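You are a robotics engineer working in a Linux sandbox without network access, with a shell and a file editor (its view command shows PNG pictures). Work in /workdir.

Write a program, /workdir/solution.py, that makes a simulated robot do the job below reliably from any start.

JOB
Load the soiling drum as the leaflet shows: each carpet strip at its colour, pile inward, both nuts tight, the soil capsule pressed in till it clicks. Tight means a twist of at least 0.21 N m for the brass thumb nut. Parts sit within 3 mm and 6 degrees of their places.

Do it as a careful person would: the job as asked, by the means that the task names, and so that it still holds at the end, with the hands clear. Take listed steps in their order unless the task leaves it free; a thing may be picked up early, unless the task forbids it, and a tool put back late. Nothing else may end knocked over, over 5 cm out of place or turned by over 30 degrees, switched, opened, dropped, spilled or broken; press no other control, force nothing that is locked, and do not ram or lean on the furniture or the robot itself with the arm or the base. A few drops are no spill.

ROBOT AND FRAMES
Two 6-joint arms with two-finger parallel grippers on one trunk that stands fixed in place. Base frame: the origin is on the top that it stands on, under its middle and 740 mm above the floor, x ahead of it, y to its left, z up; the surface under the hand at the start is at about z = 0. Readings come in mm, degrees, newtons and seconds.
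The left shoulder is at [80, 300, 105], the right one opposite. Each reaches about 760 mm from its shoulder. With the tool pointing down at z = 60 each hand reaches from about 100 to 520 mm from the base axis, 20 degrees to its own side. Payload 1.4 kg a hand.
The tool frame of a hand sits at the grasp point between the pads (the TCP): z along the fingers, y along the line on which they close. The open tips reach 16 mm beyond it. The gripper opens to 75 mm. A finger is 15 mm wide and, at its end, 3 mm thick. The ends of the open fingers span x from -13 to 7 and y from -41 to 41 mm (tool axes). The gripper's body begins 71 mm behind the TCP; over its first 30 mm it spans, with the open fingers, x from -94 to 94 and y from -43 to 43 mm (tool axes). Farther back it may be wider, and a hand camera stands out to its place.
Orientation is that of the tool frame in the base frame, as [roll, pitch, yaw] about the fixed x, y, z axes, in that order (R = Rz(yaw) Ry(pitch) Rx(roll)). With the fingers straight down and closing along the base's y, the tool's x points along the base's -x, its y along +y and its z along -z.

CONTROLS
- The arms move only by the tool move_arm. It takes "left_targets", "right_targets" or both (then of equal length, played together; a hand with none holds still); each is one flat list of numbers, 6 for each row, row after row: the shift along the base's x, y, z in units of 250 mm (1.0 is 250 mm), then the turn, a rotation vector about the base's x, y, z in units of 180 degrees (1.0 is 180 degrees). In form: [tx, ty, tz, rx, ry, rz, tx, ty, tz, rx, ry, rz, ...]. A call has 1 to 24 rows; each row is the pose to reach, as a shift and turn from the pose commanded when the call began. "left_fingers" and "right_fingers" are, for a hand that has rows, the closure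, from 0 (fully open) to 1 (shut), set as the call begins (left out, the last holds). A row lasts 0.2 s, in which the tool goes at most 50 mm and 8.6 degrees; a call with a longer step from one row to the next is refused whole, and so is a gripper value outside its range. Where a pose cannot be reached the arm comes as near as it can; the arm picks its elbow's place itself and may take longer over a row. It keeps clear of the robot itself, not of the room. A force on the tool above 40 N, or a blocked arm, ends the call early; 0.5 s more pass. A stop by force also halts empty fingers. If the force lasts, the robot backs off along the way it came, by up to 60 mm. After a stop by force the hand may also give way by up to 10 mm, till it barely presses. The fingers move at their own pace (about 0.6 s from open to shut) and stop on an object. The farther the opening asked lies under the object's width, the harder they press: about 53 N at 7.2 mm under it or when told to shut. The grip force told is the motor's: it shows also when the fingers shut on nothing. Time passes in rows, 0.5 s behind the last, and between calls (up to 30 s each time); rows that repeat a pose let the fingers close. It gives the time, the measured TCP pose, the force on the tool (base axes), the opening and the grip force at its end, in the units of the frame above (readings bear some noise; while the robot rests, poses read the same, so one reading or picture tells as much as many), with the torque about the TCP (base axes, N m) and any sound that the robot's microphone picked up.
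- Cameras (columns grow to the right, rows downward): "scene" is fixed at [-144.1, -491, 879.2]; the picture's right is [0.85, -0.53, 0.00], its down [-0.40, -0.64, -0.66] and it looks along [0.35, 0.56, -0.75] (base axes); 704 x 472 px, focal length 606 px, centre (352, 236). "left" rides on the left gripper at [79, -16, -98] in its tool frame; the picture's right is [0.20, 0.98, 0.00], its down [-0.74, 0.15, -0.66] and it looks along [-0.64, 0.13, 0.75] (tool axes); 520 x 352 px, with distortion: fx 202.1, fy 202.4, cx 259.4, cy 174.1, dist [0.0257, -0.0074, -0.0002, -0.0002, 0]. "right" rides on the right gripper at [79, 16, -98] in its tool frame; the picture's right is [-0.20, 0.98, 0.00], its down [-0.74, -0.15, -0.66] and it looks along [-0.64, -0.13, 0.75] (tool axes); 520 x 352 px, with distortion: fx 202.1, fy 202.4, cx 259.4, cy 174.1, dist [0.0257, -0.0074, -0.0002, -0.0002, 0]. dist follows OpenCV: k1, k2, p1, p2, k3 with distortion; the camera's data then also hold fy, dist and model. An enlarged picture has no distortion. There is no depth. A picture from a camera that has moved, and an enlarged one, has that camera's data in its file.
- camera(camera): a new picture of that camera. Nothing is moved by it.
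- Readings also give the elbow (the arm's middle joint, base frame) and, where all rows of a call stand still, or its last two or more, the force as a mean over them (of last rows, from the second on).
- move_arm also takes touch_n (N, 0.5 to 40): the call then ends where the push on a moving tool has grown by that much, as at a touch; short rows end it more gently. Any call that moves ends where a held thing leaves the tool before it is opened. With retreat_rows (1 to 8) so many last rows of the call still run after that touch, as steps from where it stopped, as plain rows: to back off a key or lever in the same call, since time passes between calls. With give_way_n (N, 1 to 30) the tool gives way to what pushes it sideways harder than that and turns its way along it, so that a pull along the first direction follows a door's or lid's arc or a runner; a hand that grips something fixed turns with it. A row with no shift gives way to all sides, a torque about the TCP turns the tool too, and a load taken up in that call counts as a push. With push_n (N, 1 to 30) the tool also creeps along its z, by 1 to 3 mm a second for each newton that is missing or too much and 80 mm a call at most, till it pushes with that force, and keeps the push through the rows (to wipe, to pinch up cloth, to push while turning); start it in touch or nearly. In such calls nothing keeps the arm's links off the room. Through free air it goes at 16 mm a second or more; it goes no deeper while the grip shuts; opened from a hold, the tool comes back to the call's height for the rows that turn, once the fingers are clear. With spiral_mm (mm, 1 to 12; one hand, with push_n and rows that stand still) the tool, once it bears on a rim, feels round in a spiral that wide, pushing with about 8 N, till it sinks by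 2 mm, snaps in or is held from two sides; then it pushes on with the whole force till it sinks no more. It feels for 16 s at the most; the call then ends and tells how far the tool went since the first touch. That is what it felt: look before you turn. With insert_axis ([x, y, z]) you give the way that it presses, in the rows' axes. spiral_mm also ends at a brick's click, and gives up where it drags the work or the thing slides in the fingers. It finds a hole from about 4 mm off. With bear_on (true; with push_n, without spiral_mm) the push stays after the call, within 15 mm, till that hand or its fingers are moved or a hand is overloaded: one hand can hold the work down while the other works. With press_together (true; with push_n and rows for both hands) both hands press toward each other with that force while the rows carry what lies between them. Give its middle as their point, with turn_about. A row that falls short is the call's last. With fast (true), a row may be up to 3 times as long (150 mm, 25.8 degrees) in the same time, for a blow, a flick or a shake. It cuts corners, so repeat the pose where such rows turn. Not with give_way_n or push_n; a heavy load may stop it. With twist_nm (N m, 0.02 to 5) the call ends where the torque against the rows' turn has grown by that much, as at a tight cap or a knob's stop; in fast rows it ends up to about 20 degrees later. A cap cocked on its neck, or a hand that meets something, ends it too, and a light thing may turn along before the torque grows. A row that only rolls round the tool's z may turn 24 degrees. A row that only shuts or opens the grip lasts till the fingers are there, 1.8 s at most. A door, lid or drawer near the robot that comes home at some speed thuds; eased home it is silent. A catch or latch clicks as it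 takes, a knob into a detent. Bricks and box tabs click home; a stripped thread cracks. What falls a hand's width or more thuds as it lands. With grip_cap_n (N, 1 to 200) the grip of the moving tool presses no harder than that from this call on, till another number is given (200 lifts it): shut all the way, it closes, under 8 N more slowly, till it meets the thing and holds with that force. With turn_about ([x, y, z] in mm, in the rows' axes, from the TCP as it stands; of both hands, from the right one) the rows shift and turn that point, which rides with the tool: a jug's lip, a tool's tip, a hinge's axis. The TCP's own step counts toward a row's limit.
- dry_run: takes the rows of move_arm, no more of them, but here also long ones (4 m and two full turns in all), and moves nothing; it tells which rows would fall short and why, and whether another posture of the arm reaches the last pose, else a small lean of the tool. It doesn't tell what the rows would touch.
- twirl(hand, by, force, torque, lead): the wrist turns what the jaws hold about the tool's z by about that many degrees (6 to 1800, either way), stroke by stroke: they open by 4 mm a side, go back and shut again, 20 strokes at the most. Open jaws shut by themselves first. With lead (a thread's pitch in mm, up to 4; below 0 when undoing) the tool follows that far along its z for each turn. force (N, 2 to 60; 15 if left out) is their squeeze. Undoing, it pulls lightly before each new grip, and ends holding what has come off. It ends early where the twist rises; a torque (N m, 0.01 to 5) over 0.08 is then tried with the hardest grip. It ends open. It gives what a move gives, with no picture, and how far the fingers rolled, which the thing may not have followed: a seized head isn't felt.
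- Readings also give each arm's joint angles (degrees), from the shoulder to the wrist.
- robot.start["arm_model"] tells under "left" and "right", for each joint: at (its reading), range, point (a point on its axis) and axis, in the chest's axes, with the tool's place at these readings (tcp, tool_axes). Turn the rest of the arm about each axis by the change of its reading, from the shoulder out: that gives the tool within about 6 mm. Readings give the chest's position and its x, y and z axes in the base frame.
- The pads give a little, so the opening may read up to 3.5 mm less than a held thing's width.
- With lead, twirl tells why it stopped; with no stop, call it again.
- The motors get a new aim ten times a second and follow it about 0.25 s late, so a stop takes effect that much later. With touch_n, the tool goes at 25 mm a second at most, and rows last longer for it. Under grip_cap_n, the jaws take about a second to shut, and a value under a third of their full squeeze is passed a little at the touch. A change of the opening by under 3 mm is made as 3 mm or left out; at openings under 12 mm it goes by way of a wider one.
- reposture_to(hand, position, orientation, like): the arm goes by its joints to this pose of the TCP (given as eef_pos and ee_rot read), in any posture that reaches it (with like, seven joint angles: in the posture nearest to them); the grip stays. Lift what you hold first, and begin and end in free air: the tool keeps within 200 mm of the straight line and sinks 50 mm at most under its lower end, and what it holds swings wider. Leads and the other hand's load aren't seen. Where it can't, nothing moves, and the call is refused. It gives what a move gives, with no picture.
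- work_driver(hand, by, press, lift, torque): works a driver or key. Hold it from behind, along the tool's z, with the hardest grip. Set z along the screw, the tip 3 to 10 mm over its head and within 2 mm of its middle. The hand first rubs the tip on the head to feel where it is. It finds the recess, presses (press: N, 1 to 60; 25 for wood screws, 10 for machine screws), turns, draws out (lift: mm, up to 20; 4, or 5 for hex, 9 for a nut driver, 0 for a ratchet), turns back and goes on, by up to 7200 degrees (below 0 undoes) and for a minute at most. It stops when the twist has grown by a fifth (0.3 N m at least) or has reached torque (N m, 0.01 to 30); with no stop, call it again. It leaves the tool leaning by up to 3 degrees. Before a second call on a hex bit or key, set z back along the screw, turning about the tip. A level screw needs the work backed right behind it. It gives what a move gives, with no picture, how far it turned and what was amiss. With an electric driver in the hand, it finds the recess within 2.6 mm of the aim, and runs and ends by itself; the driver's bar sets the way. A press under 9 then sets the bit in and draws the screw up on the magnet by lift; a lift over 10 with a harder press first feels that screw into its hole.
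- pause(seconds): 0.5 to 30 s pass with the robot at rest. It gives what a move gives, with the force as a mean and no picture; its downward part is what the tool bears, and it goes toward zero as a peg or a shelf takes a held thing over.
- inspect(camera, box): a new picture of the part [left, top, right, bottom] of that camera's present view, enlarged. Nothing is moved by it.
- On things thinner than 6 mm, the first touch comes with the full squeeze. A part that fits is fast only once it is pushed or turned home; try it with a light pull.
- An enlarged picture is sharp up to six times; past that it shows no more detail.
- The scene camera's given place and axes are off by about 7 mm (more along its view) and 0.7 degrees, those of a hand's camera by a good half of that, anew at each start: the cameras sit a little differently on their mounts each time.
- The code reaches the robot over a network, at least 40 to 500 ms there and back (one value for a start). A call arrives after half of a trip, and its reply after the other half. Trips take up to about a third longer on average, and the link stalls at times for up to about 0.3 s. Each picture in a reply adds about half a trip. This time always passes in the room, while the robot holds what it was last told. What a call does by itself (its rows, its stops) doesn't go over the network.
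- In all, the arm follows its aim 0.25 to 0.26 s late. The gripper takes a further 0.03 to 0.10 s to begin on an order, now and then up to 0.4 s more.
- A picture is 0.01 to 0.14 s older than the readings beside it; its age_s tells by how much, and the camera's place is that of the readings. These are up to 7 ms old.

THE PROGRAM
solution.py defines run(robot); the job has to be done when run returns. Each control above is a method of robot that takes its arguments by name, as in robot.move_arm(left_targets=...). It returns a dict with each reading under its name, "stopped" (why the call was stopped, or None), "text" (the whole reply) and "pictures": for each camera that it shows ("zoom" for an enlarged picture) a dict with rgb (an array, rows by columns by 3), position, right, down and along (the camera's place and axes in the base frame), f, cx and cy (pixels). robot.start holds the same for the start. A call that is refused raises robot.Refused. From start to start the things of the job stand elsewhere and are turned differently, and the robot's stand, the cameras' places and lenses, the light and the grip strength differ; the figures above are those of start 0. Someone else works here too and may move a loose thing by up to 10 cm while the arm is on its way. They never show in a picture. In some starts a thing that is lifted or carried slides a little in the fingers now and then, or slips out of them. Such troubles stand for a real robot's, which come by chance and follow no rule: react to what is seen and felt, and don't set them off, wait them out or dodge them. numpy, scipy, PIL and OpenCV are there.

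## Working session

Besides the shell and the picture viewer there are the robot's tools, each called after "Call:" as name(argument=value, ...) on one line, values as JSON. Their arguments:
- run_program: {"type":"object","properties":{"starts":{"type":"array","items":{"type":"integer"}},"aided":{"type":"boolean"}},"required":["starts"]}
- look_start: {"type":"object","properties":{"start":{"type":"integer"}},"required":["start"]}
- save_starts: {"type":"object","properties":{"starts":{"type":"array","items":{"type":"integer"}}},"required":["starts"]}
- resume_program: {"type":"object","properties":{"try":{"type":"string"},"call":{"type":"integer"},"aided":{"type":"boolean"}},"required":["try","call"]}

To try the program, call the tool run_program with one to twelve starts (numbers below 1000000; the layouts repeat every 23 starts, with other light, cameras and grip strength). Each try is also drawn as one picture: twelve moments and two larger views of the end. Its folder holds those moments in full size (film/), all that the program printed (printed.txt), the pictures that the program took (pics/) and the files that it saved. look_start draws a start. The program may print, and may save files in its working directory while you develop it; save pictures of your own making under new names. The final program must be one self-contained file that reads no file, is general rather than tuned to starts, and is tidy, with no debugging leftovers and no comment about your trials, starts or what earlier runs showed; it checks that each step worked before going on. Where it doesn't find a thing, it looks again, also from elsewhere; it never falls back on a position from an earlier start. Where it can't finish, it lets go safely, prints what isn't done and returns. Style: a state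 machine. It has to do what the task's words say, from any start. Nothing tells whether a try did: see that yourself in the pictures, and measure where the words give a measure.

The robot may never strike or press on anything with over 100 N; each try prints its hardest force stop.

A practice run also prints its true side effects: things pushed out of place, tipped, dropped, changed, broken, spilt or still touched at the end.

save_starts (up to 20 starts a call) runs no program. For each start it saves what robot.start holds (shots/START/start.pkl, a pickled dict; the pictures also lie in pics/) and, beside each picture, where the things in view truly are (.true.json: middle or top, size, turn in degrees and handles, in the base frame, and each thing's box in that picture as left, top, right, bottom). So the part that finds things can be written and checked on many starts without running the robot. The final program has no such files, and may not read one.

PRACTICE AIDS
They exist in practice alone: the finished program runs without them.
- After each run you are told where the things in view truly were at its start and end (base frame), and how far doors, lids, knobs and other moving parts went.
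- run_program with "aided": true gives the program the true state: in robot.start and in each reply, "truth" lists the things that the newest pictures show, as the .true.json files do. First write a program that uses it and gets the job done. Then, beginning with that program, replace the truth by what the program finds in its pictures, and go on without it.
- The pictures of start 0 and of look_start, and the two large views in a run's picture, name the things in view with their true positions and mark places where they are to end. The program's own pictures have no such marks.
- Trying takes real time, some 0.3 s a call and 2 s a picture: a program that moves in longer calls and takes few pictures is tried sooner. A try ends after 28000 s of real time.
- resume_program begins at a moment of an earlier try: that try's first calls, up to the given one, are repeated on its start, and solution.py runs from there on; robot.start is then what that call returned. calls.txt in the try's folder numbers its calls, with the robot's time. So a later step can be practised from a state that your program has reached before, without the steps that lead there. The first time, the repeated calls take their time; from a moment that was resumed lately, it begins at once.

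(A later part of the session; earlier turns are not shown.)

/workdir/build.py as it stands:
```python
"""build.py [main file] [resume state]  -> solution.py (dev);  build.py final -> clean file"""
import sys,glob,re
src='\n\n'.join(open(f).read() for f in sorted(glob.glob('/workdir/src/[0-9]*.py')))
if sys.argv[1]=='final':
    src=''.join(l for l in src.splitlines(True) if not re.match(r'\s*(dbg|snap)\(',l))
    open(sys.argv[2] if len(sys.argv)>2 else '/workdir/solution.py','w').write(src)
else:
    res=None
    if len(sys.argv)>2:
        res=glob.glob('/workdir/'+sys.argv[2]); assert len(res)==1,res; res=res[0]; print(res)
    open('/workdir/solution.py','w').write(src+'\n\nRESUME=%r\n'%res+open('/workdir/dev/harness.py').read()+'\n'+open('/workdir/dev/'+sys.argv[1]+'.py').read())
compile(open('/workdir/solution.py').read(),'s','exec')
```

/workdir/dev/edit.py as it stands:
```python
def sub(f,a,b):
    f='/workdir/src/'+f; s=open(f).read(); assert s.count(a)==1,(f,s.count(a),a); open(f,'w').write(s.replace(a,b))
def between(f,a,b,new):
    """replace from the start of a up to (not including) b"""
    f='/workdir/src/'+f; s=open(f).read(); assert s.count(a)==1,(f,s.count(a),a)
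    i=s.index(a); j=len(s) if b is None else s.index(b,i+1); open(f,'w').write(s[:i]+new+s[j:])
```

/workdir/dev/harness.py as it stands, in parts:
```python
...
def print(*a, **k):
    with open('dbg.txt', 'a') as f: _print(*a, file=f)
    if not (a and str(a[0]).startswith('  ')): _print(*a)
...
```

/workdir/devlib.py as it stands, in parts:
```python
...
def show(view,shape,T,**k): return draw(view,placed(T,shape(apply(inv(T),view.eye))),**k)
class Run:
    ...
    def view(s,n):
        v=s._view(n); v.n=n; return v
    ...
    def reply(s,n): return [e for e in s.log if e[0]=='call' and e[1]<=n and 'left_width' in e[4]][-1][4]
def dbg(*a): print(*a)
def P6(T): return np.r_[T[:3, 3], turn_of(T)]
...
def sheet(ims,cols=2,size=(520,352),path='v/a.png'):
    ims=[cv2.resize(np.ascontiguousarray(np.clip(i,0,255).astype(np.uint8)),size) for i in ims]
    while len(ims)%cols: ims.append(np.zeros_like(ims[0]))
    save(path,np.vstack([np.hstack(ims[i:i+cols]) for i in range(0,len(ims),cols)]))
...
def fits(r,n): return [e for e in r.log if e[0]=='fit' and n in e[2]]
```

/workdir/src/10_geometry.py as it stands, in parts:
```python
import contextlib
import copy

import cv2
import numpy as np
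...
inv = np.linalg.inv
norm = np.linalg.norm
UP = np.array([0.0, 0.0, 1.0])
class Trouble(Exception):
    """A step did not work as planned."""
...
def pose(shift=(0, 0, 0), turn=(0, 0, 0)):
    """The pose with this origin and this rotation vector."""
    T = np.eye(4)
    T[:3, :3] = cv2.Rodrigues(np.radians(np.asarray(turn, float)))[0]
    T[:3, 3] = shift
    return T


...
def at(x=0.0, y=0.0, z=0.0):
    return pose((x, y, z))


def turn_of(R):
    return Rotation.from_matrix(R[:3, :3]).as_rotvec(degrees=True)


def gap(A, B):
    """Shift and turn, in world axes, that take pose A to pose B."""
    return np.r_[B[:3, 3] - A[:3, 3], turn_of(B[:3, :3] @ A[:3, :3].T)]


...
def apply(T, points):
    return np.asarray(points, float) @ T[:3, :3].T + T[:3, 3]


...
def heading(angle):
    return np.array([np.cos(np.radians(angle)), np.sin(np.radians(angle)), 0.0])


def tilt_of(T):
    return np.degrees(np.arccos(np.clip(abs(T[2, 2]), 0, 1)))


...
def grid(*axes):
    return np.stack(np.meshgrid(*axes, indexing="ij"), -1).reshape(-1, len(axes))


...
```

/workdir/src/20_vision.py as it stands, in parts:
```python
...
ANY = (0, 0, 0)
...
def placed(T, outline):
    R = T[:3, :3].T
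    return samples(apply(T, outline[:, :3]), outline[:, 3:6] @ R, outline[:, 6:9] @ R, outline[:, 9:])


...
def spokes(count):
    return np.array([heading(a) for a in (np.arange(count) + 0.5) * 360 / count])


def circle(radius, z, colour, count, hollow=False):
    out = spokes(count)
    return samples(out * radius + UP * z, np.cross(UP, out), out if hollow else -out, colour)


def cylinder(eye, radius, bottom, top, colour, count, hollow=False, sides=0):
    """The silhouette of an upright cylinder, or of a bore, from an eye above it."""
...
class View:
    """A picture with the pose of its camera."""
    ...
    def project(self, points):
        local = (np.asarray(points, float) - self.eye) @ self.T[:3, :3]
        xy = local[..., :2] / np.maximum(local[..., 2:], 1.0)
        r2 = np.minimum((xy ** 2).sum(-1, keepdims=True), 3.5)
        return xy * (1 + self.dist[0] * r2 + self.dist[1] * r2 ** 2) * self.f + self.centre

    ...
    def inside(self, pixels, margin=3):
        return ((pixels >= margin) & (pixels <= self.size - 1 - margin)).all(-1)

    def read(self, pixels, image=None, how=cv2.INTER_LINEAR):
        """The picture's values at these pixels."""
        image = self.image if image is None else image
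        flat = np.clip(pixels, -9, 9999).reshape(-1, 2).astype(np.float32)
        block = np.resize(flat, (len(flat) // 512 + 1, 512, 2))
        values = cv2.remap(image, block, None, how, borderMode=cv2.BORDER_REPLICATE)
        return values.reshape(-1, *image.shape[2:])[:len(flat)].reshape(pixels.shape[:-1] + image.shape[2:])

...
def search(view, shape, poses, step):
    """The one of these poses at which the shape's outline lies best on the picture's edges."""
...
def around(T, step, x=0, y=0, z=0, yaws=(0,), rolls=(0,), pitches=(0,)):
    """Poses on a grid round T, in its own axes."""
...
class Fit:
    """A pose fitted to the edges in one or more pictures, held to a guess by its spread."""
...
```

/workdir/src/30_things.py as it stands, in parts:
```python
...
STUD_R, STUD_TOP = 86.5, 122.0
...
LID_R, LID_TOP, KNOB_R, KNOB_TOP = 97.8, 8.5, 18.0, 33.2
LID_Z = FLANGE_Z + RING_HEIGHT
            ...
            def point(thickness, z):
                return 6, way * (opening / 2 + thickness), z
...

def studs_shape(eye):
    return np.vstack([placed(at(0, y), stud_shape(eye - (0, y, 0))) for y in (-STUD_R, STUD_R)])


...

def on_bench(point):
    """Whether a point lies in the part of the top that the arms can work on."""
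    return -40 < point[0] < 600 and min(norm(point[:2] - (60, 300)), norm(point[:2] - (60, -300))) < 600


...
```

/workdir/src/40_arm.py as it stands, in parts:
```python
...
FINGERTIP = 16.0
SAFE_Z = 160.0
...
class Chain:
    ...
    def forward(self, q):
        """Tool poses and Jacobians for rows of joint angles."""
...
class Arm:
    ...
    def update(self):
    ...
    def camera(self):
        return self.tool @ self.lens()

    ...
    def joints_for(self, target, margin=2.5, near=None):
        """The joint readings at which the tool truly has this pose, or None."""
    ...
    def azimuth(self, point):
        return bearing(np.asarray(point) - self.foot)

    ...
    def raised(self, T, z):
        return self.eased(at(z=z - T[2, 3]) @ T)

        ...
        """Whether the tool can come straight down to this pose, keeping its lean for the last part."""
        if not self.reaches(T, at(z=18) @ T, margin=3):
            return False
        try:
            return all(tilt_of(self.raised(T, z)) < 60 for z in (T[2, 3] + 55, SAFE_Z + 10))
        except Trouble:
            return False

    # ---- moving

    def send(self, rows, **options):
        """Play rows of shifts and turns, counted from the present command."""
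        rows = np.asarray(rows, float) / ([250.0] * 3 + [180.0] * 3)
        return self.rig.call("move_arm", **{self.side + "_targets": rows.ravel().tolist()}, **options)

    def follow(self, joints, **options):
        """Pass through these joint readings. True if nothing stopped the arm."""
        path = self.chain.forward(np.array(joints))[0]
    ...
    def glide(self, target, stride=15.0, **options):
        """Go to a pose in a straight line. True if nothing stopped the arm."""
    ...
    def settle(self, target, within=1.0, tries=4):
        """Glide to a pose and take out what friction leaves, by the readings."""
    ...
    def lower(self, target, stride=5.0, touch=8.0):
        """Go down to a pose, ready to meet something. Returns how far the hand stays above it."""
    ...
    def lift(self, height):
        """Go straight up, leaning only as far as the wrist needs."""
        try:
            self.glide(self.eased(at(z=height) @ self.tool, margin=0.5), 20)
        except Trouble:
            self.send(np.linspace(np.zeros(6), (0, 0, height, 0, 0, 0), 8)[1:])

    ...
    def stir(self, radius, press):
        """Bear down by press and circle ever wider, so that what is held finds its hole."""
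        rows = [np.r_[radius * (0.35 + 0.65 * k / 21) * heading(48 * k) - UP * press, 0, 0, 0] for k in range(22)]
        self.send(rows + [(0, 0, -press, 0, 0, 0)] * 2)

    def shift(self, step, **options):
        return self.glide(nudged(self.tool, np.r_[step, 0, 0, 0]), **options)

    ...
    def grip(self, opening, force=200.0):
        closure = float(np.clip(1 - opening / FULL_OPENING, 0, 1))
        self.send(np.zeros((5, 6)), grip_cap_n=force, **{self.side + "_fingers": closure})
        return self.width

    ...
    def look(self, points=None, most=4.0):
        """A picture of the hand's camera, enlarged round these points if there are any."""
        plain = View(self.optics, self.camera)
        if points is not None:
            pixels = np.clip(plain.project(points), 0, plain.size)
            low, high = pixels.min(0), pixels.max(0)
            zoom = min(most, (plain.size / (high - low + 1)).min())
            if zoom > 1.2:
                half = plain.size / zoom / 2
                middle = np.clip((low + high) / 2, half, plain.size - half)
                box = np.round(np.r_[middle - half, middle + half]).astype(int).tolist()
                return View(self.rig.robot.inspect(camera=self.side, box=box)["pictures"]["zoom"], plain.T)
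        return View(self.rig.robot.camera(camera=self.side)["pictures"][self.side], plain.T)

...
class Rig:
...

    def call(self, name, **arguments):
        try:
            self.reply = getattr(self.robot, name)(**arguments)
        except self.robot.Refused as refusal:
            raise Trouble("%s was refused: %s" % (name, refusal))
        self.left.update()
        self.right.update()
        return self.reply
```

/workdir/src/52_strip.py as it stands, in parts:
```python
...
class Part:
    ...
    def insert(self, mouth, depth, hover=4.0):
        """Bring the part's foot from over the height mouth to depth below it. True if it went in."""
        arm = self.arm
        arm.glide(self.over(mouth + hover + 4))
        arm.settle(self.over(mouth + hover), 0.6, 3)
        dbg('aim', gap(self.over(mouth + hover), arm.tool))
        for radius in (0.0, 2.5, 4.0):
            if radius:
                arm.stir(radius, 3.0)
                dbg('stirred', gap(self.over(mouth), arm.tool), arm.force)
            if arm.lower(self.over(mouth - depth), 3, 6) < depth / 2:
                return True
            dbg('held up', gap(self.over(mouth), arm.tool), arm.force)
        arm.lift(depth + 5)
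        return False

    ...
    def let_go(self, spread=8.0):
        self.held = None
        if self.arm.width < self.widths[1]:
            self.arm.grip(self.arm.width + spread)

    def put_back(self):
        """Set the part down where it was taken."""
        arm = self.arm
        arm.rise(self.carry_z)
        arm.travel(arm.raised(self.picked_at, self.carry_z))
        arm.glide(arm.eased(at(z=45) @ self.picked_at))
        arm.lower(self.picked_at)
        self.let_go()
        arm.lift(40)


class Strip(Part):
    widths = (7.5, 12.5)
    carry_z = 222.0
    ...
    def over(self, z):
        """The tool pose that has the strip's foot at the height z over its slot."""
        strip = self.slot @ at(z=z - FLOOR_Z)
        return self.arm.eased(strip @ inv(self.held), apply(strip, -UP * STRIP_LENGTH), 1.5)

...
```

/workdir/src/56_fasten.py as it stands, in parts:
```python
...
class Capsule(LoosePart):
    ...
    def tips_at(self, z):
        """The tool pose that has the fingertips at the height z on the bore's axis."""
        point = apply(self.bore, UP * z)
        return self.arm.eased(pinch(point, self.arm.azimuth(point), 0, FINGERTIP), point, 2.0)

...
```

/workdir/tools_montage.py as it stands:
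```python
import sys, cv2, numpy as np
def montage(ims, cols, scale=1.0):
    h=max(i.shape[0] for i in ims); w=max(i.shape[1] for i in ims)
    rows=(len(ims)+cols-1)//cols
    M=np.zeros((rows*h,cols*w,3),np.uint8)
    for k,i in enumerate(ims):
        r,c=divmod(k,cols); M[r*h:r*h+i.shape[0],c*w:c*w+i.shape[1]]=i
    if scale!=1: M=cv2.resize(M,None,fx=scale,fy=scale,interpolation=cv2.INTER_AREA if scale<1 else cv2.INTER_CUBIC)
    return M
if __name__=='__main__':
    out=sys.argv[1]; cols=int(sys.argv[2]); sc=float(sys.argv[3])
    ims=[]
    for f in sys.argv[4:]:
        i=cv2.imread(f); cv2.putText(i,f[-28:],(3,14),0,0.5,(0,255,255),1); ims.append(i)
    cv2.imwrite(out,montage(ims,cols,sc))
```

View /workdir/v/a.png

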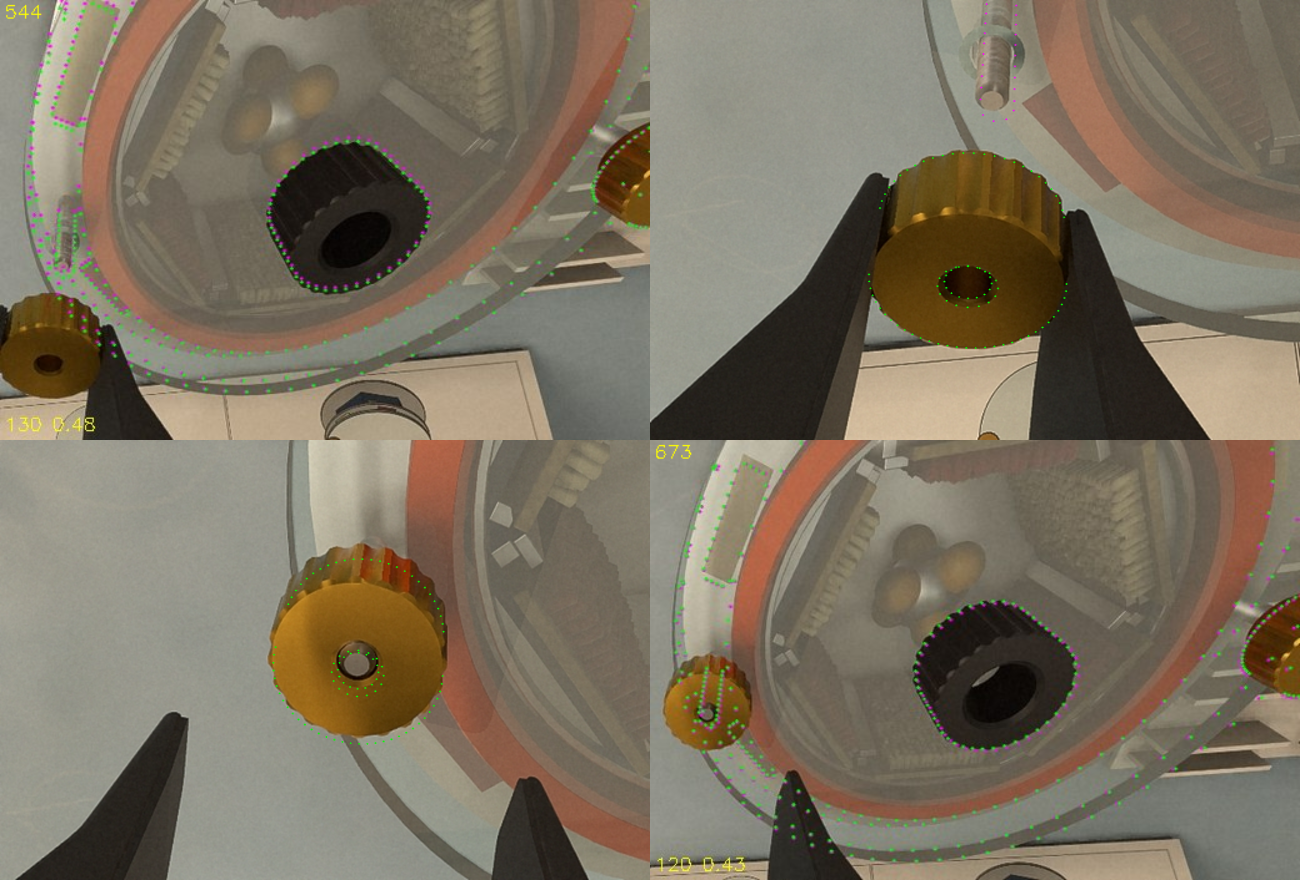

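```bash
cd /workdir; rm -f v/a.png; cat > t13.py <<'E'
from devlib import *
import re
def tip_shape(eye):
    return np.vstack([cylinder(eye, 3.0, LID_Z + 10, STUD_TOP - 0.9, ANY, 16, sides=8)[8*0:], circle(2.2, STUD_TOP, ANY, 12)])
def tip_shape(eye):
    stud = cylinder(eye, 3.0, LID_Z + LID_TOP, STUD_TOP - 0.9, ANY, 16, sides=8)
    return np.vstack([stud[stud[:, 2] > LID_Z + LID_TOP], circle(2.2, STUD_TOP, ANY, 12), placed(at(z=LID_Z),circle(6.2,LID_TOP,ANY,20))[:0]])
ims=[]
for s in (101,104,105,106,108,109,110,114):
    r=Run('027_start%d'%s); L=[l for l in open(r.dir+'/dbg.txt') if 'stopped' not in l]
    way=None; first=None
    for i,l in enumerate(L):
        m=re.search(r'== place thumb nut (\d)',l)
        if m: way=1 if m.group(1)=='1' else -1; first=None; continue
        if '==' in l: way=None
        if way and '] held [' in l and first is None: first=int(l.split('[')[1].split()[0]); drum=fits(r,first-1)[0][3] if fits(r,first-1) else None
        if way and '] now' in l:
            now=np.array(l.split('[')[2].split(']')[0].split(),float)
            v=r.view(first); g=drum@at(0,way*STUD_R)
            st=search(v,tip_shape,around(g,0.5,4,4),0.5)
            f=Fit([(v,tip_shape)],st,(2,2,.01,.01,.01,.01),(1,.6,.4),contrast=5)
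            print(s,way,first,P6(inv(g)@f.T)[:2],round(f.share,2),now[:3], now[:2]-P6(inv(g)@f.T)[:2])
            im=show(v,tip_shape,f.T,sc=3); c=(v.project(apply(f.T,(0,0,112)))*3).astype(int); 
            im=cv2.copyMakeBorder(im,150,150,150,150,0); ims.append(im[c[1]:c[1]+300,c[0]+50:c[0]+250])
sheet(ims,7,(180,270))
E
python3 t13.py
```

```text
101 1 358 [-0.77  0.85] 0.74 [ -1.55   1.41 111.49] [-0.78  0.56]
101 -1 471 [-2.29 -0.26] 0.84 [ -1.68   0.59 114.1 ] [0.61 0.85]
104 1 347 [-0.92  0.79] 0.75 [ -1.47   0.48 112.98] [-0.55 -0.31]
104 -1 458 [-1.95 -0.51] 0.75 [ -0.8   -0.54 111.66] [ 1.15 -0.03]
105 1 355 [-1.05  1.09] 0.78 [ -1.22   0.7  112.86] [-0.17 -0.39]
105 -1 466 [-1.99 -0.2 ] 0.81 [ -1.35   0.7  113.75] [0.64 0.9 ]
106 1 348 [-1.05  1.03] 0.81 [ -0.9    0.86 111.38] [ 0.15 -0.17]
106 -1 470 [-1.71 -0.1 ] 0.76 [ -1.22   1.44 137.13] [0.49 1.54]
106 -1 510 [-1.9  -0.44] 0.65 [ -0.97   1.08 123.37] [0.93 1.52]
106 -1 529 [-1.98 -0.33] 0.65 [ -1.2    0.35 112.28] [0.78 0.68]
108 1 340 [-0.84  0.99] 0.69 [ -1.06   1.61 111.73] [-0.22  0.62]
108 -1 446 [-2.19 -0.41] 0.78 [ -3.12   2.85 136.36] [-0.93  3.26]
108 -1 465 [-2.28 -0.42] 0.73 [ -2.09   0.7  112.79] [0.19 1.12]
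109 1 326 [-0.96  1.  ] 0.83 [ -1.14   2.02 112.77] [-0.18  1.02]
110 1 429 [-1.5   1.69] 0.69 [ -1.25   2.27 112.71] [0.25 0.58]
110 -1 545 [-2.36 -0.39] 0.75 [ -2.41   3.8  137.31] [-0.05  4.19]
110 -1 562 [-2.12 -0.43] 0.78 [ -1.16   0.46 112.7 ] [0.96 0.89]
114 1 320 [-0.76  0.82] 0.78 [ -0.27   0.65 110.93] [ 0.49 -0.17]
114 -1 434 [-1.87 -0.33] 0.73 [ -1.14   0.21 114.7 ] [0.73 0.54]
```

View /workdir/v/a.png

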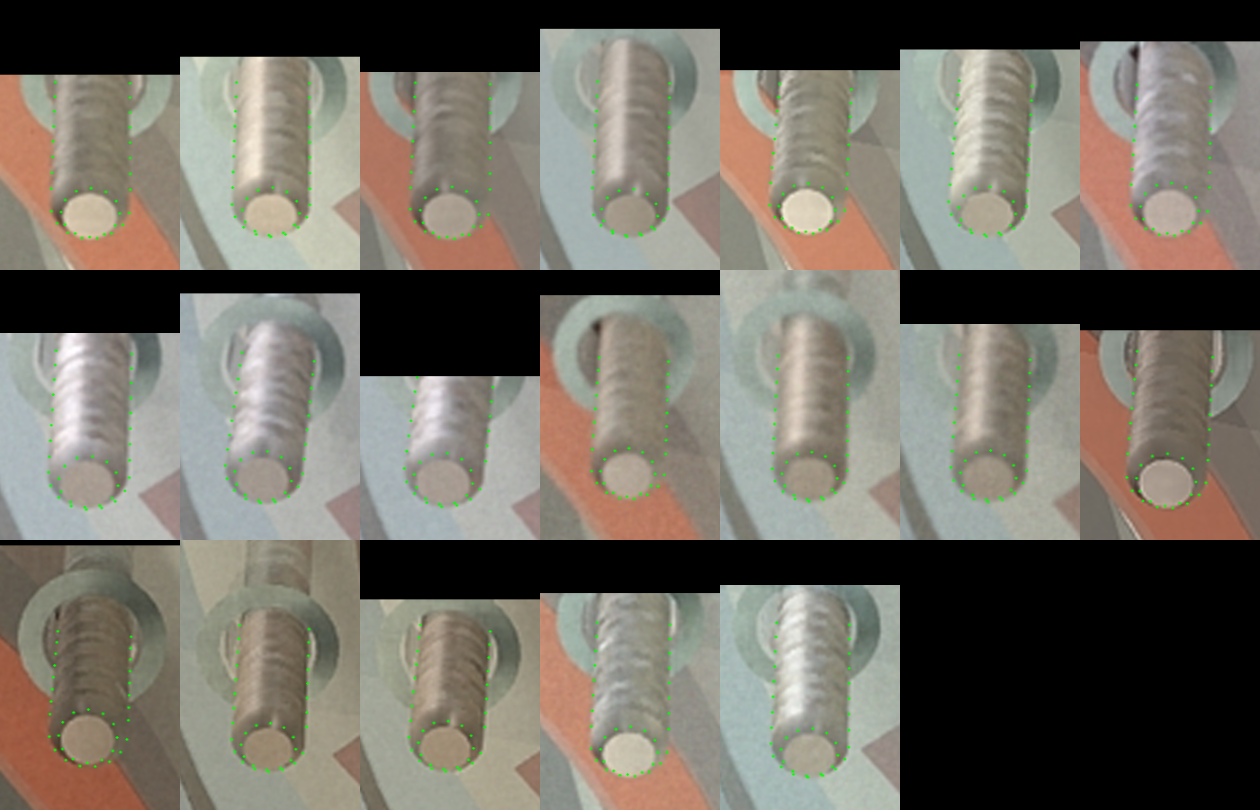

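```bash
cd /workdir; for s in 105 110 104; do echo == $s; awk '/== check soil/{f=1} f' runs/027_start$s/dbg.txt | grep -v "\] stopped in" | cut -c1-135 | head -32; done
```

```text
== 105
  [740 1299s] == check soil capsule
  [743 1303s] drum left [ 0.06 -1.52 -0.48 -0.31 -0.02 -0.36] 208 0.5 0.15
  [744 1303s] capsule [  0.68  -0.33 174.24  -1.1   -1.22   0.  ] 1.0
  [744 1303s] == secure soil capsule
  [750 1315s] [ -4.85   3.34 172.41] [-0.1  0.8  8.2] 5.658624848936883
  [751 1317s] [ -4.68   3.64 172.64] [-0.2 -0.1 10.9] 6.52849289452349
  [752 1318s] [ -4.88   3.86 172.19] [ 0.2  0.6 12.5] 7.127978801839737
  [753 1320s] [ -5.22   4.11 171.45] [-0.2  0.  16.6] 7.72034807969389
  [754 1322s] [ -5.34   4.35 171.12] [-1.3  0.9 17.8] 8.514968400001383
  [755 1323s] [ -5.57   4.28 171.07] [-1.3  1.9 21.1] 9.01067077749139
  [756 1325s] [ -5.72   4.38 170.73] [-1.4  1.2 23.8] 9.702229740831642
  [757 1326s] [ -6.15   4.68 168.25] [-1.8  1.6 24.6] 9.808995785937263
  [758 1328s] [ -6.29   4.94 166.11] [-1.6  2.2 26.9] 10.397601507758234
  [759 1330s] [ -6.24   5.   165.83] [-2.8  1.3 28.3] 10.596765052567724
  [760 1331s] [ -6.43   4.7  165.47] [-2.3  3.5 31.9] 11.090917746694142
  [761 1333s] [ -6.26   4.82 165.22] [-2.3  3.2 34.9] 11.591023491738135
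soil capsule, secure: a line is out of the left arm's reach
  [761 1333s] == recover soil capsule
   [762] stopped: stopped (left hand): the force on the tool passed its limit at 40 N (the readings are from after the stop); the comma
   [762] heard: snap
   [762] stops so far: 1, the hardest at 40 N
   [762] stopped (left hand): the force on the tool passed its limit at 40 N (the readings are from after the stop); the commanded pose
   [763] stops so far: 1, the hardest at 40 N
   [764] stops so far: 1, the hardest at 40 N
  [764 1338s] == check soil capsule
   [765] stops so far: 1, the hardest at 40 N
   [766] stops so far: 1, the hardest at 40 N
   [767] stops so far: 1, the hardest at 40 N
  [768 1343s] drum left [ 0.03 -0.12 -0.13  0.05  0.05 -0.03] 212 0.51 0.16
  [769 1343s] capsule [ -0.42   0.46 148.43   0.89   0.33  -0.  ] 1.0
  [769 1343s] == secure soil capsule
   [770] stops so far: 1, the hardest at 40 N
== 110
  [724 1324s] == check soil capsule
  [727 1327s] drum left [-0.47 -1.5  -0.31 -0.37 -0.15 -0.31] 197 0.48 0.21
  [728 1327s] capsule [  1.24  -0.34 174.58  -1.76  -1.63   0.  ] 1.0
  [728 1327s] == secure soil capsule
  [733 1339s] [ -3.94   2.9  170.88] [ 1.3 -0.5  7. ] 3.4892855080597065
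  [734 1341s] [ -3.99   3.13 170.47] [-0.1 -0.5  9.4] 4.085841913064058
  [735 1342s] [ -4.29   3.17 169.93] [ 0.  -1.  11.7] 4.8843938848454584
  [736 1344s] [ -4.5    3.31 169.43] [-0.4  0.5 14.8] 5.480902652636759
  [737 1346s] [ -4.68   3.38 168.99] [ 0.1  0.7 17.7] 6.276126470660178
  [738 1347s] [ -4.82   3.58 168.81] [-0.8  1.4 19. ] 6.773458903172872
  [739 1349s] [ -5.     3.52 168.33] [-1.3  1.  22.7] 7.27404327338557
  [740 1351s] [ -5.84   4.02 166.48] [-0.5  2.3 25.9] 7.572749894401674
  [741 1352s] [ -3.52   2.86 160.52] [-0.6  1.2 24.1] 7.862826162422134
  [742 1354s] [ -3.82   3.21 157.59] [-0.4  1.1 25.8] 8.062312877558847
  [743 1356s] [ -3.87   3.13 156.45] [-0.9  2.  27.2] 8.260966662069107
  [744 1358s] [ -3.81   2.93 156.14] [-1.   2.2 29.8] 8.95893634278191
   [745] stopped: stopped in row 3 (left hand): the force on the tool passed its limit at 40 N (the readings are from after the stop); 
   [745] heard: snap
   [745] stops so far: 1, the hardest at 40 N
soil capsule, secure: a line is out of the left arm's reach
  [745 1359s] == recover soil capsule
   [746] stops so far: 1, the hardest at 40 N
   [747] stops so far: 1, the hardest at 40 N
   [748] stops so far: 1, the hardest at 40 N
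  [748 1364s] == check soil capsule
   [749] stops so far: 1, the hardest at 40 N
   [750] stops so far: 1, the hardest at 40 N
   [751] stops so far: 1, the hardest at 40 N
  [752 1368s] drum left [ 0.25 -0.02 -0.46 -0.03 -0.09 -0.06] 202 0.48 0.17
  [753 1368s] capsule [ -0.33   0.49 148.62   0.57   0.12  -0.  ] 1.0
  [753 1368s] == secure soil capsule
   [754] stops so far: 1, the hardest at 40 N
== 104
  [597 1104s] == check soil capsule
  [600 1107s] drum left [-0.17 -0.73  0.21 -0.26 -0.06 -0.17] 224 0.54 0.16
  [601 1107s] capsule [  1.06  -0.16 174.03  -1.66  -1.81  -0.  ] 1.0
  [601 1107s] == secure soil capsule
  [606 1119s] [ -2.41   1.53 172.09] [-0.3 -0.4  7.5] 9.420783098446469
  [607 1121s] [ -3.04   1.15 171.54] [-0.5 -0.4 10.9] 9.91512254665487
  [608 1122s] [ -2.35   0.83 166.57] [-0.2  0.9  9. ] 10.315448967635692
  [609 1124s] [ -2.19   1.02 166.39] [ 0.  -0.1 12.9] 10.711675474807864
  [610 1126s] [ -2.25   1.03 166.3 ] [-0.6  1.  16.3] 11.40442809125584
  [611 1128s] [ -2.17   0.77 164.37] [-1.   0.3 17.5] 11.601966909504295
   [612] heard: snap
  [612 1129s] [ -1.3    0.28 148.85] [-0.5  0.  12.3] 10.491870551789251
  [616 1134s] drum left [-0.22  0.28  0.01  0.17  0.05  0.1 ] 234 0.56 0.15
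  [617 1134s] capsule [ -0.36   0.27 148.39   0.57   0.16  -0.  ] 0.98
  [617 1134s] == stop 
real 1910 s cpu 30 s calls 618 robot 1138 s
```

```bash
cd /workdir; cat > dev/cap.py <<'E'
def main(job):
    self=job.part; arm=self.arm; b=job.bench
    def head():
        guess=self.bore@at(z=self.top)
        view=arm.look(apply(guess,grid((-25,25),(-25,25),(-40,22))))
        start=search(view,head_shape,around(guess,1,7,7,7),1.0)
        fit=Fit([(view,head_shape)],start,(3,3,3,3,3,.1),(1.5,1,.8),None,5)
        dbg('head in tool',apply(inv(arm.tool),fit.T[:3,3]),'tilt',turn_of(fit.T)[:2],round(fit.share,2),'tips',apply(inv(self.bore)@arm.tool,UP*FINGERTIP),arm.force,round(tilt_of(arm.tool),1))
    arm.grip(0,20.)
    arm.settle(self.tips_at(self.top+5),1.0,3); head()
    arm.glide(self.tips_at(self.top+1),4); head()
    arm.shift(-UP*3,stride=2.5); head()
    arm.shift(-UP*4,stride=2.5); head()
    arm.shift(-UP*5,stride=2.5); head()
    arm.shift(-UP*10,stride=2.5); head()
    arm.send(np.linspace(np.zeros(6),(0,0,35,0,0,0),4)[1:]); head()
    out=heading(arm.azimuth(self.bore[:3,3]))
    T=lambda z: pose(out*8)@self.tips_at(z)
    arm.settle(T(self.top+5),1.0,3); head()
    arm.glide(T(self.top-5),4); head()
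    for i in range(12):
        arm.send([(0,0,-2.5,0,0,0),(0,0,-5,0,0,0),(0,0,-5,0,0,0)])
        dbg(apply(inv(self.bore)@arm.tool,UP*FINGERTIP),arm.force,round(tilt_of(arm.tool),1))
        if b.reply.get('heard') or arm.force[2]>33: break
E
python3 build.py cap 'runs/027_start105/state_0744_*'
```

```text
/workdir/runs/027_start105/state_0744_secure.pkl
```

Call:
resume_program(try="027_start105", call=744)

```text
start 105: the program ran to its end; ended at 1347 s after 34 calls; force stops 0; side effects: so capsule is still touched; picture: runs/030_start105/film.png
truly, at the start (base frame, mm): cream carpet strip middle [312.0, 285.0, 48.0], turned -90.0 degrees; red carpet strip middle [312.0, 375.0, 48.0], turned -90.0 degrees; cream carpet strip middle [358.0, 285.0, 48.0], turned -90.0 degrees; red carpet strip middle [358.0, 375.0, 48.0], turned -90.0 degrees; cream carpet strip middle [404.0, 285.0, 48.0], turned -90.0 degrees; red carpet strip middle [404.0, 375.0, 48.0], turned -90.0 degrees; studded tumbler middle [128.0, -149.0, 19.0], turned -94.0 degrees; orange seal ring middle [293.0, 562.0, 8.0], turned -88.0 degrees; clear drum lid middle [365.0, -140.0, 17.0], turned -90.0 degrees; brass thumb nut middle [146.0, 29.0, 10.0], turned -86.0 degrees; brass thumb nut middle [208.0, -58.0, 10.0], turned -92.0 degrees; leaflet middle [552.0, 200.0, 133.0], turned -83.0 degrees; notebook middle [575.0, -370.0, 7.0], turned -86.0 degrees; soiling drum middle [295.0, 110.0, 61.0], turned -90.0 degrees
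truly, at the end (base frame, mm): cream carpet strip middle [269.0, 66.0, 49.0], turned 150.0 degrees; red carpet strip middle [244.0, 109.0, 49.0], turned 90.0 degrees; cream carpet strip middle [269.0, 154.0, 49.0], turned 30.0 degrees; red carpet strip middle [321.0, 65.0, 49.0], turned -150.0 degrees; cream carpet strip middle [346.0, 110.0, 49.0], turned -90.0 degrees; red carpet strip middle [321.0, 154.0, 49.0], turned -30.0 degrees; studded tumbler middle [293.0, 110.0, 25.0], turned -93.0 degrees; orange seal ring middle [295.0, 110.0, 86.0], turned -171.0 degrees; clear drum lid middle [295.0, 109.0, 111.0], turned -90.0 degrees; brass thumb nut middle [295.0, 23.0, 112.0], turned -71.0 degrees; brass thumb nut middle [295.0, 197.0, 112.0], turned -118.0 degrees; soil capsule middle [296.0, 108.0, 134.0], turned -166.0 degrees; soiling drum middle [295.0, 110.0, 61.0], turned -90.0 degrees; leaflet middle [552.0, 200.0, 133.0], turned -83.0 degrees; notebook middle [575.0, -370.0, 7.0], turned -86.0 degrees
real 81 s cpu 2 s calls 778 robot 1347 s
```

```bash
cd /workdir; cat runs/030_start105/dbg.txt | cut -c1-170
```

```text
  [749 1312s] head in tool [ 0.54  0.55 20.94] tilt [-0.87 -0.94] 0.89 tips [  0.3   -0.45 178.97] [ 0.3 -0.6 -0.3] 11.0
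  [751 1314s] head in tool [-2.32  0.51 20.56] tilt [-0.74 -0.65] 0.87 tips [ -1.58   0.74 178.44] [-1.  -0.1 -0.6] 8.5
  [753 1315s] head in tool [-1.47  0.61 18.78] tilt [-0.74 -0.48] 0.87 tips [ -0.79  -0.12 176.85] [-0.1 -0.8  0.3] 8.6
  [755 1317s] head in tool [-2.02  0.58 17.67] tilt [-1.26 -1.45] 0.87 tips [ -2.42   1.58 174.46] [-0.3 -0.3  3. ] 8.3
  [757 1320s] head in tool [-2.39  0.59 17.36] tilt [-1.82 -1.66] 0.85 tips [ -4.05   2.6  172.98] [ 1.8 -1.3  6.7] 8.3
  [759 1322s] head in tool [-2.49  0.61 17.31] tilt [-1.89 -1.79] 0.85 tips [ -4.55   3.17 172.01] [-0.4  0.6 10. ] 9.6
   [760] left hand out of reach, approached as far as the arm can: row 3 (row 3: joint 4 at its end (1 is at the shoulder); short by 4.0 mm and 0.0 degrees)
  [761 1324s] head in tool [ 2.66  0.68 29.55] tilt [-1.18 -1.02] 0.93 tips [ -1.2    0.6  187.95] [-1.7  0.  -2. ] 8.5
  [764 1327s] head in tool [10.29 -0.11 18.62] tilt [-1.65 -0.94] 0.94 tips [  6.15  -4.45 178.62] [ 0.6 -0.4 -0.1] 10.9
  [766 1329s] head in tool [ 9.94  0.2  16.07] tilt [-0.76 -0.42] 0.93 tips [  5.99  -5.09 174.36] [-0.5  0.6  1.7] 7.4
  [767 1331s] [  7.97  -6.75 173.13] [0.5 0.3 5.5] 8.2
  [768 1333s] [  7.32  -5.79 168.  ] [-0.3  0.5  2.5] 7.8
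  [769 1334s] [  8.6   -7.37 166.24] [ 1.2 -0.3  7.5] 8.5
  [770 1335s] [  8.72  -7.46 166.08] [ 0.8 -0.2  9.4] 8.9
  [771 1337s] [  8.63  -7.66 165.87] [ 1.4  0.2 12. ] 9.9
  [772 1338s] [  8.76  -7.56 165.44] [ 0.2 -0.5 15.1] 10.6
  [773 1340s] [  8.79  -7.59 165.08] [ 0.8  0.4 16.2] 11.1
  [774 1341s] [  9.    -7.55 164.75] [-1.   0.2 18.1] 11.8
  [775 1342s] [  9.02  -7.36 164.53] [-1.3  0.7 20.5] 12.5
  [776 1344s] [  8.89  -7.49 163.57] [-2.4  1.3 23.5] 12.9
  [777 1345s] [  8.47  -7.23 160.29] [-1.8  0.7 23.6] 13.1
  [778 1347s] [  8.39  -7.32 159.43] [-1.8  2.6 26.5] 13.5
real 81 s cpu 2 s calls 778 robot 1347 s
```

```bash
cd /workdir; cat > dev/cap.py <<'E'
def main(job):
    self=job.part; arm=self.arm; b=job.bench
    def head():
        guess=self.bore@at(z=self.top)
        view=arm.look(apply(guess,grid((-25,25),(-25,25),(-40,22))))
        start=search(view,head_shape,around(guess,1,7,7,7),1.0)
        fit=Fit([(view,head_shape)],start,(3,3,3,3,3,.1),(1.5,1,.8),None,5)
        dbg('head in tool',apply(inv(arm.tool),fit.T[:3,3]),'tilt',turn_of(fit.T)[:2],round(fit.share,2),'tips',apply(inv(self.bore)@arm.tool,(6,0,FINGERTIP)),arm.force,round(tilt_of(arm.tool),1))
        return fit.T
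    arm.grip(0,20.)
    T=lambda z: self.tips_at(z)@at(-5.5)
    arm.settle(T(self.top+4),1.0,3); H=head()
    arm.glide(T(self.top-4),4); head()
    for i in range(14):
        arm.send([(0,0,-2.5,0,0,0),(0,0,-5,0,0,0),(0,0,-5,0,0,0)])
        dbg(apply(inv(self.bore)@arm.tool,(6,0,FINGERTIP)),arm.force,round(tilt_of(arm.tool),1))
        if i%3==1:
            self.top=apply(arm.tool,(6,0,FINGERTIP))[2]; head()
        if b.reply.get('heard') or arm.force[2]>33: break
    arm.send(np.linspace(np.zeros(6),(0,0,5*i+25,0,0,0),5)[1:]); dbg(apply(inv(self.bore)@arm.tool,(6,0,FINGERTIP)),arm.force)
E
python3 build.py cap 'runs/027_start105/state_0744_*'
```

```text
/workdir/runs/027_start105/state_0744_secure.pkl
```

Call:
resume_program(try="027_start105", call=744)

```text
start 105: the program ran to its end; ended at 1328 s after 18 calls; force stops 0; side effects: none; picture: runs/031_start105/film.png
truly, at the start (base frame, mm): cream carpet strip middle [312.0, 285.0, 48.0], turned -90.0 degrees; red carpet strip middle [312.0, 375.0, 48.0], turned -90.0 degrees; cream carpet strip middle [358.0, 285.0, 48.0], turned -90.0 degrees; red carpet strip middle [358.0, 375.0, 48.0], turned -90.0 degrees; cream carpet strip middle [404.0, 285.0, 48.0], turned -90.0 degrees; red carpet strip middle [404.0, 375.0, 48.0], turned -90.0 degrees; studded tumbler middle [128.0, -149.0, 19.0], turned -94.0 degrees; orange seal ring middle [293.0, 562.0, 8.0], turned -88.0 degrees; clear drum lid middle [365.0, -140.0, 17.0], turned -90.0 degrees; brass thumb nut middle [146.0, 29.0, 10.0], turned -86.0 degrees; brass thumb nut middle [208.0, -58.0, 10.0], turned -92.0 degrees; leaflet middle [552.0, 200.0, 133.0], turned -83.0 degrees; notebook middle [575.0, -370.0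, 7.0], turned -86.0 degrees; soiling drum middle [295.0, 110.0, 61.0], turned -90.0 degrees
truly, at the end (base frame, mm): cream carpet strip middle [269.0, 66.0, 49.0], turned 150.0 degrees; red carpet strip middle [244.0, 109.0, 49.0], turned 90.0 degrees; cream carpet strip middle [269.0, 154.0, 49.0], turned 30.0 degrees; red carpet strip middle [321.0, 65.0, 49.0], turned -150.0 degrees; cream carpet strip middle [346.0, 110.0, 49.0], turned -90.0 degrees; red carpet strip middle [321.0, 154.0, 49.0], turned -30.0 degrees; studded tumbler middle [293.0, 110.0, 25.0], turned -93.0 degrees; orange seal ring middle [295.0, 110.0, 86.0], turned -171.0 degrees; clear drum lid middle [295.0, 109.0, 111.0], turned -90.0 degrees; brass thumb nut middle [295.0, 23.0, 112.0], turned -71.0 degrees; brass thumb nut middle [295.0, 197.0, 112.0], turned -118.0 degrees; soil capsule middle [295.0, 109.0, 118.0], turned -166.0 degrees; soiling drum middle [295.0, 110.0, 61.0], turned -90.0 degrees; leaflet middle [552.0, 200.0, 133.0], turned -83.0 degrees; notebook middle [575.0, -370.0, 7.0], turned -86.0 degrees
real 47 s cpu 1 s calls 762 robot 1328 s
```

```bash
cd /workdir; cat $(ls -d runs/0*_start105 | tail -1)/dbg.txt | cut -c1-170
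```

```text
  [747 1309s] head in tool [ 4.25  0.39 19.49] tilt [-0.44 -0.06] 0.89 tips [ -0.67   0.59 177.5 ] [-0.7  0.8 -0.7] 8.2
  [749 1311s] head in tool [ 4.59  0.39 16.72] tilt [-0.13  0.19] 0.87 tips [  0.1   -0.11 173.9 ] [0.4 0.  2.7] 7.3
  [750 1313s] [ -0.45   0.21 172.73] [-0.3 -0.5  4. ] 7.7
  [751 1314s] [ -1.7    1.33 171.54] [-0.9  0.5  5.9] 7.9
  [752 1314s] head in tool [ 4.31  0.4  16.48] tilt [-0.74 -0.76] 0.89 tips [ -1.7    1.33 171.54] [-0.9  0.5  5.9] 7.9
  [753 1316s] [ -1.2    0.53 165.83] [ 0.5 -0.5  5.3] 7.8
  [754 1318s] [ -0.53   0.64 165.02] [-0.1 -0.6  7.6] 8.6
  [755 1319s] [ -0.29   0.69 164.02] [ 2.1 -0.9 12.5] 8.9
  [756 1319s] head in tool [ 4.34  0.43 16.4 ] tilt [-0.11  1.06] 0.89 tips [ -0.29   0.69 164.02] [ 2.1 -0.9 12.5] 8.9
  [757 1321s] [ -0.36   0.61 163.51] [-0.8  0.4 12.8] 9.6
  [758 1322s] [ -0.45   0.6  163.  ] [-1.4  0.7 15.4] 10.5
  [759 1324s] [ -1.21   1.38 150.5 ] [-0.9 -0.8  8.1] 9.2
  [760 1324s] head in tool [ 4.36  0.3  16.26] tilt [0.27 0.61] 0.91 tips [ -1.21   1.38 150.5 ] [-0.9 -0.8  8.1] 9.2
   [761] heard: snap
  [761 1326s] [ -1.55   1.32 147.9 ] [-1.1 -0.7 12.9] 9.0
   [762] left hand out of reach, approached as far as the arm can: row 4 (row 4: joint 4 at its end (1 is at the shoulder); short by 14.0 mm and 0.0 degrees)
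  [762 1328s] [ -0.46   0.19 179.21] [-1.1  1.1 -0.8]
real 47 s cpu 1 s calls 762 robot 1328 s
```

```bash
cd /workdir; cat runs/0[12]*/dbg.txt | grep "\] stopped:" | sed 's/.*stopped: //; s/row [0-9]*//; s/[0-9.]\+/N/g' | cut -c1-90 | sort | uniq -c | sort -rn | head; cat runs/0[12]*/dbg.txt | grep "heard" | sed 's/.*heard//' | sort | uniq -c; for d in runs/026* runs/027*; do echo $d $(grep "\] held \[" $d/dbg.txt | awk -F'[][]' '{split($4,a," "); m=sqrt(a[1]^2+a[2]^2+a[3]^2); r=sqrt(a[4]^2+a[5]^2); if (m>4.5||r>5) printf "%s:%.1f/%.1f ", $2,m,r}'); done
```

```text
    329 stopped in  (left hand): the torque grew by the amount asked; the commanded pose is now th
     87 stopped in  (left hand): the force on the tool changed by as much as was asked; the comman
      4 stopped in  (right hand): the force on the tool changed by as much as was asked; the comma
      1 the twist at the wrist rose to the torque asked for
      1 the jaws are shut, and hold nothing
      1 the grip shut on nothing
      1 stopped in  (left hand): the force on the tool passed its limit at N N (the readings are f
      1 stopped (left hand): the force on the tool passed its limit at N N (the readings are from 
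      8 : snap
runs/026_start100 57 100s:5.5/1.6 258 392s:5.1/0.6
runs/026_start101
runs/026_start102 56 93s:8.2/0.4 82 131s:7.6/0.7 109 168s:6.8/0.9 135 204s:7.0/1.2 162 240s:5.2/0.7 189 280s:7.1/0.6
runs/026_start103 164 249s:5.0/0.7
runs/026_start104 266 463s:6.3/0.3
runs/026_start105
runs/026_start106
runs/026_start107
runs/027_start101 282 390s:7.2/0.7
runs/027_start104 266 464s:5.3/1.1
runs/027_start105 58 107s:4.7/0.7
runs/027_start106
runs/027_start107
runs/027_start108
runs/027_start109 256 434s:5.2/0.4
runs/027_start110 357 610s:5.6/0.4
runs/027_start111 269 380s:4.8/1.2
runs/027_start112
runs/027_start113 58 108s:5.2/0.8 159 274s:5.1/1.2
runs/027_start114
```

```bash
cd /workdir; cp -r src src_027; cat dev/edit.py; python3 - <<'E'
import sys; sys.path.insert(0,'dev')
from edit import *
sub('10_geometry.py','import copy\n','import copy\nimport re\n')
# ---- things
sub('30_things.py','''def studs_shape(eye):''','''def stud_tip_shape(eye):
    """What stands out of the lid."""
    stud = cylinder(eye, 2.9, LID_Z + LID_TOP, STUD_TOP - 1.1, ANY, 16, sides=8)
    return np.vstack([stud[stud[:, 2] > LID_Z + LID_TOP], circle(1.95, STUD_TOP, ANY, 12)])


def studs_shape(eye):''')
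sub('30_things.py','''def on_bench(point):''','''def is_bare(view, point, radius):
    """Whether the view shows nothing but the plain top round this point."""
    pixels = view.project(point + np.vstack([spokes(36) * r for r in np.arange(2, radius, 4)]))
    detail = cv2.GaussianBlur(view.image, (0, 0), 1.5) - cv2.GaussianBlur(view.image, (0, 0), 5)
    return view.inside(pixels).all() and np.abs(view.read(pixels, detail)).max() < 9


def on_bench(point):''')
# ---- arm
sub('40_arm.py','''    # ---- moving
''','''    def keeps_clear(self, T):
        """Whether the robot lets this arm come near its own body as far as this pose needs, and a little more."""
        goals = [self.joints_for(P, 0.0) for P in (self.raised(T, SAFE_Z), at(z=20) @ T, T)]
        if any(q is None for q in goals):
            return False
        path = list(self.chain.forward(np.vstack([np.linspace(self.q, goals[0], 5), goals[1:]]))[0])
        path += [at(x, y, -5) @ path[-1] for x, y in grid((-4, 4), (-4, 4))]
        text = self.rig.ask("dry_run", **self.targets([gap(self.reading, P) for P in path[1:]]))["text"]
        short = re.search(r"short: row ([\\d, ]+)", text)
        return short is None or max(map(int, re.findall(r"\\d+", short[1]))) < 5

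    # ---- moving

    def targets(self, rows):
        return {self.side + "_targets": (np.asarray(rows, float) / ([250.0] * 3 + [180.0] * 3)).ravel().tolist()}
''')
sub('40_arm.py','''        rows = np.asarray(rows, float) / ([250.0] * 3 + [180.0] * 3)
        return self.rig.call("move_arm", **{self.side + "_targets": rows.ravel().tolist()}, **options)
''','''        return self.rig.call("move_arm", **self.targets(rows), **options)

    def push(self, step):
        """Move the command on by this step, wherever the hand is held up. True if nothing stopped the arm."""
        shares = np.linspace(0, 1, int(norm(step) / 20) + 3)[1:]
        return not self.send([np.r_[step * share, 0, 0, 0] for share in [*shares, 1]])["stopped"]
''')
sub('40_arm.py','''            self.send(np.linspace(np.zeros(6), (0, 0, height, 0, 0, 0), 8)[1:])''','''            self.push(UP * height)''')
between('40_arm.py','    def call(self, name',None,'''    def ask(self, name, **arguments):
        try:
            return getattr(self.robot, name)(**arguments)
        except self.robot.Refused as refusal:
            raise Trouble("%s was refused: %s" % (name, refusal))

    def call(self, name, **arguments):
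        self.reply = self.ask(name, **arguments)
        self.left.update()
        self.right.update()
        return self.reply
''')
sub('40_arm.py','''View(self.rig.robot.inspect(camera=self.side, box=box)["pictures"]["zoom"], plain.T)''','''View(self.rig.ask("inspect", camera=self.side, box=box)["pictures"]["zoom"], plain.T)''')
sub('40_arm.py','''View(self.rig.robot.camera(camera=self.side)["pictures"][self.side], plain.T)''','''View(self.rig.ask("camera", camera=self.side)["pictures"][self.side], plain.T)''')
# ---- parts
between('52_strip.py','        arm.glide(self.over(mouth + hover + 4))','        arm.lift(depth + 5)','''        arm.glide(self.over(mouth + hover + 4))
        for radius in (0.0, 2.5, 4.0):
            arm.settle(self.over(mouth + hover), 0.6, 3)
            dbg('aim', gap(self.over(mouth + hover), arm.tool))
            if radius:
                arm.stir(radius, hover + 2)
                dbg('stirred', gap(self.over(mouth), arm.tool), arm.force)
            if arm.lower(self.over(mouth - depth), 3, 6) < depth / 2:
                return True
            dbg('held up', gap(self.over(mouth), arm.tool), arm.force)
''')
sub('52_strip.py','''        self.let_go()
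        arm.lift(40)


class Strip''','''        self.let_go()
        self.picked_at = None
        arm.lift(40)


class Strip''')
E
sed -n 1,5p src/52_strip.py >/dev/null; grep -n "stir" src/*.py
```

```text
def sub(f,a,b):
    f='/workdir/src/'+f; s=open(f).read(); assert s.count(a)==1,(f,s.count(a),a); open(f,'w').write(s.replace(a,b))
def between(f,a,b,new):
    """replace from the start of a up to (not including) b"""
    f='/workdir/src/'+f; s=open(f).read(); assert s.count(a)==1,(f,s.count(a),a)
    i=s.index(a); j=len(s) if b is None else s.index(b,i+1); open(f,'w').write(s[:i]+new+s[j:])
src/40_arm.py:281:    def stir(self, radius, press):
src/52_strip.py:56:                arm.stir(radius, hover + 2)
src/52_strip.py:57:                dbg('stirred', gap(self.over(mouth), arm.tool), arm.force)
src/54_loose.py:306:                arm.stir(radius, 1.5)
```

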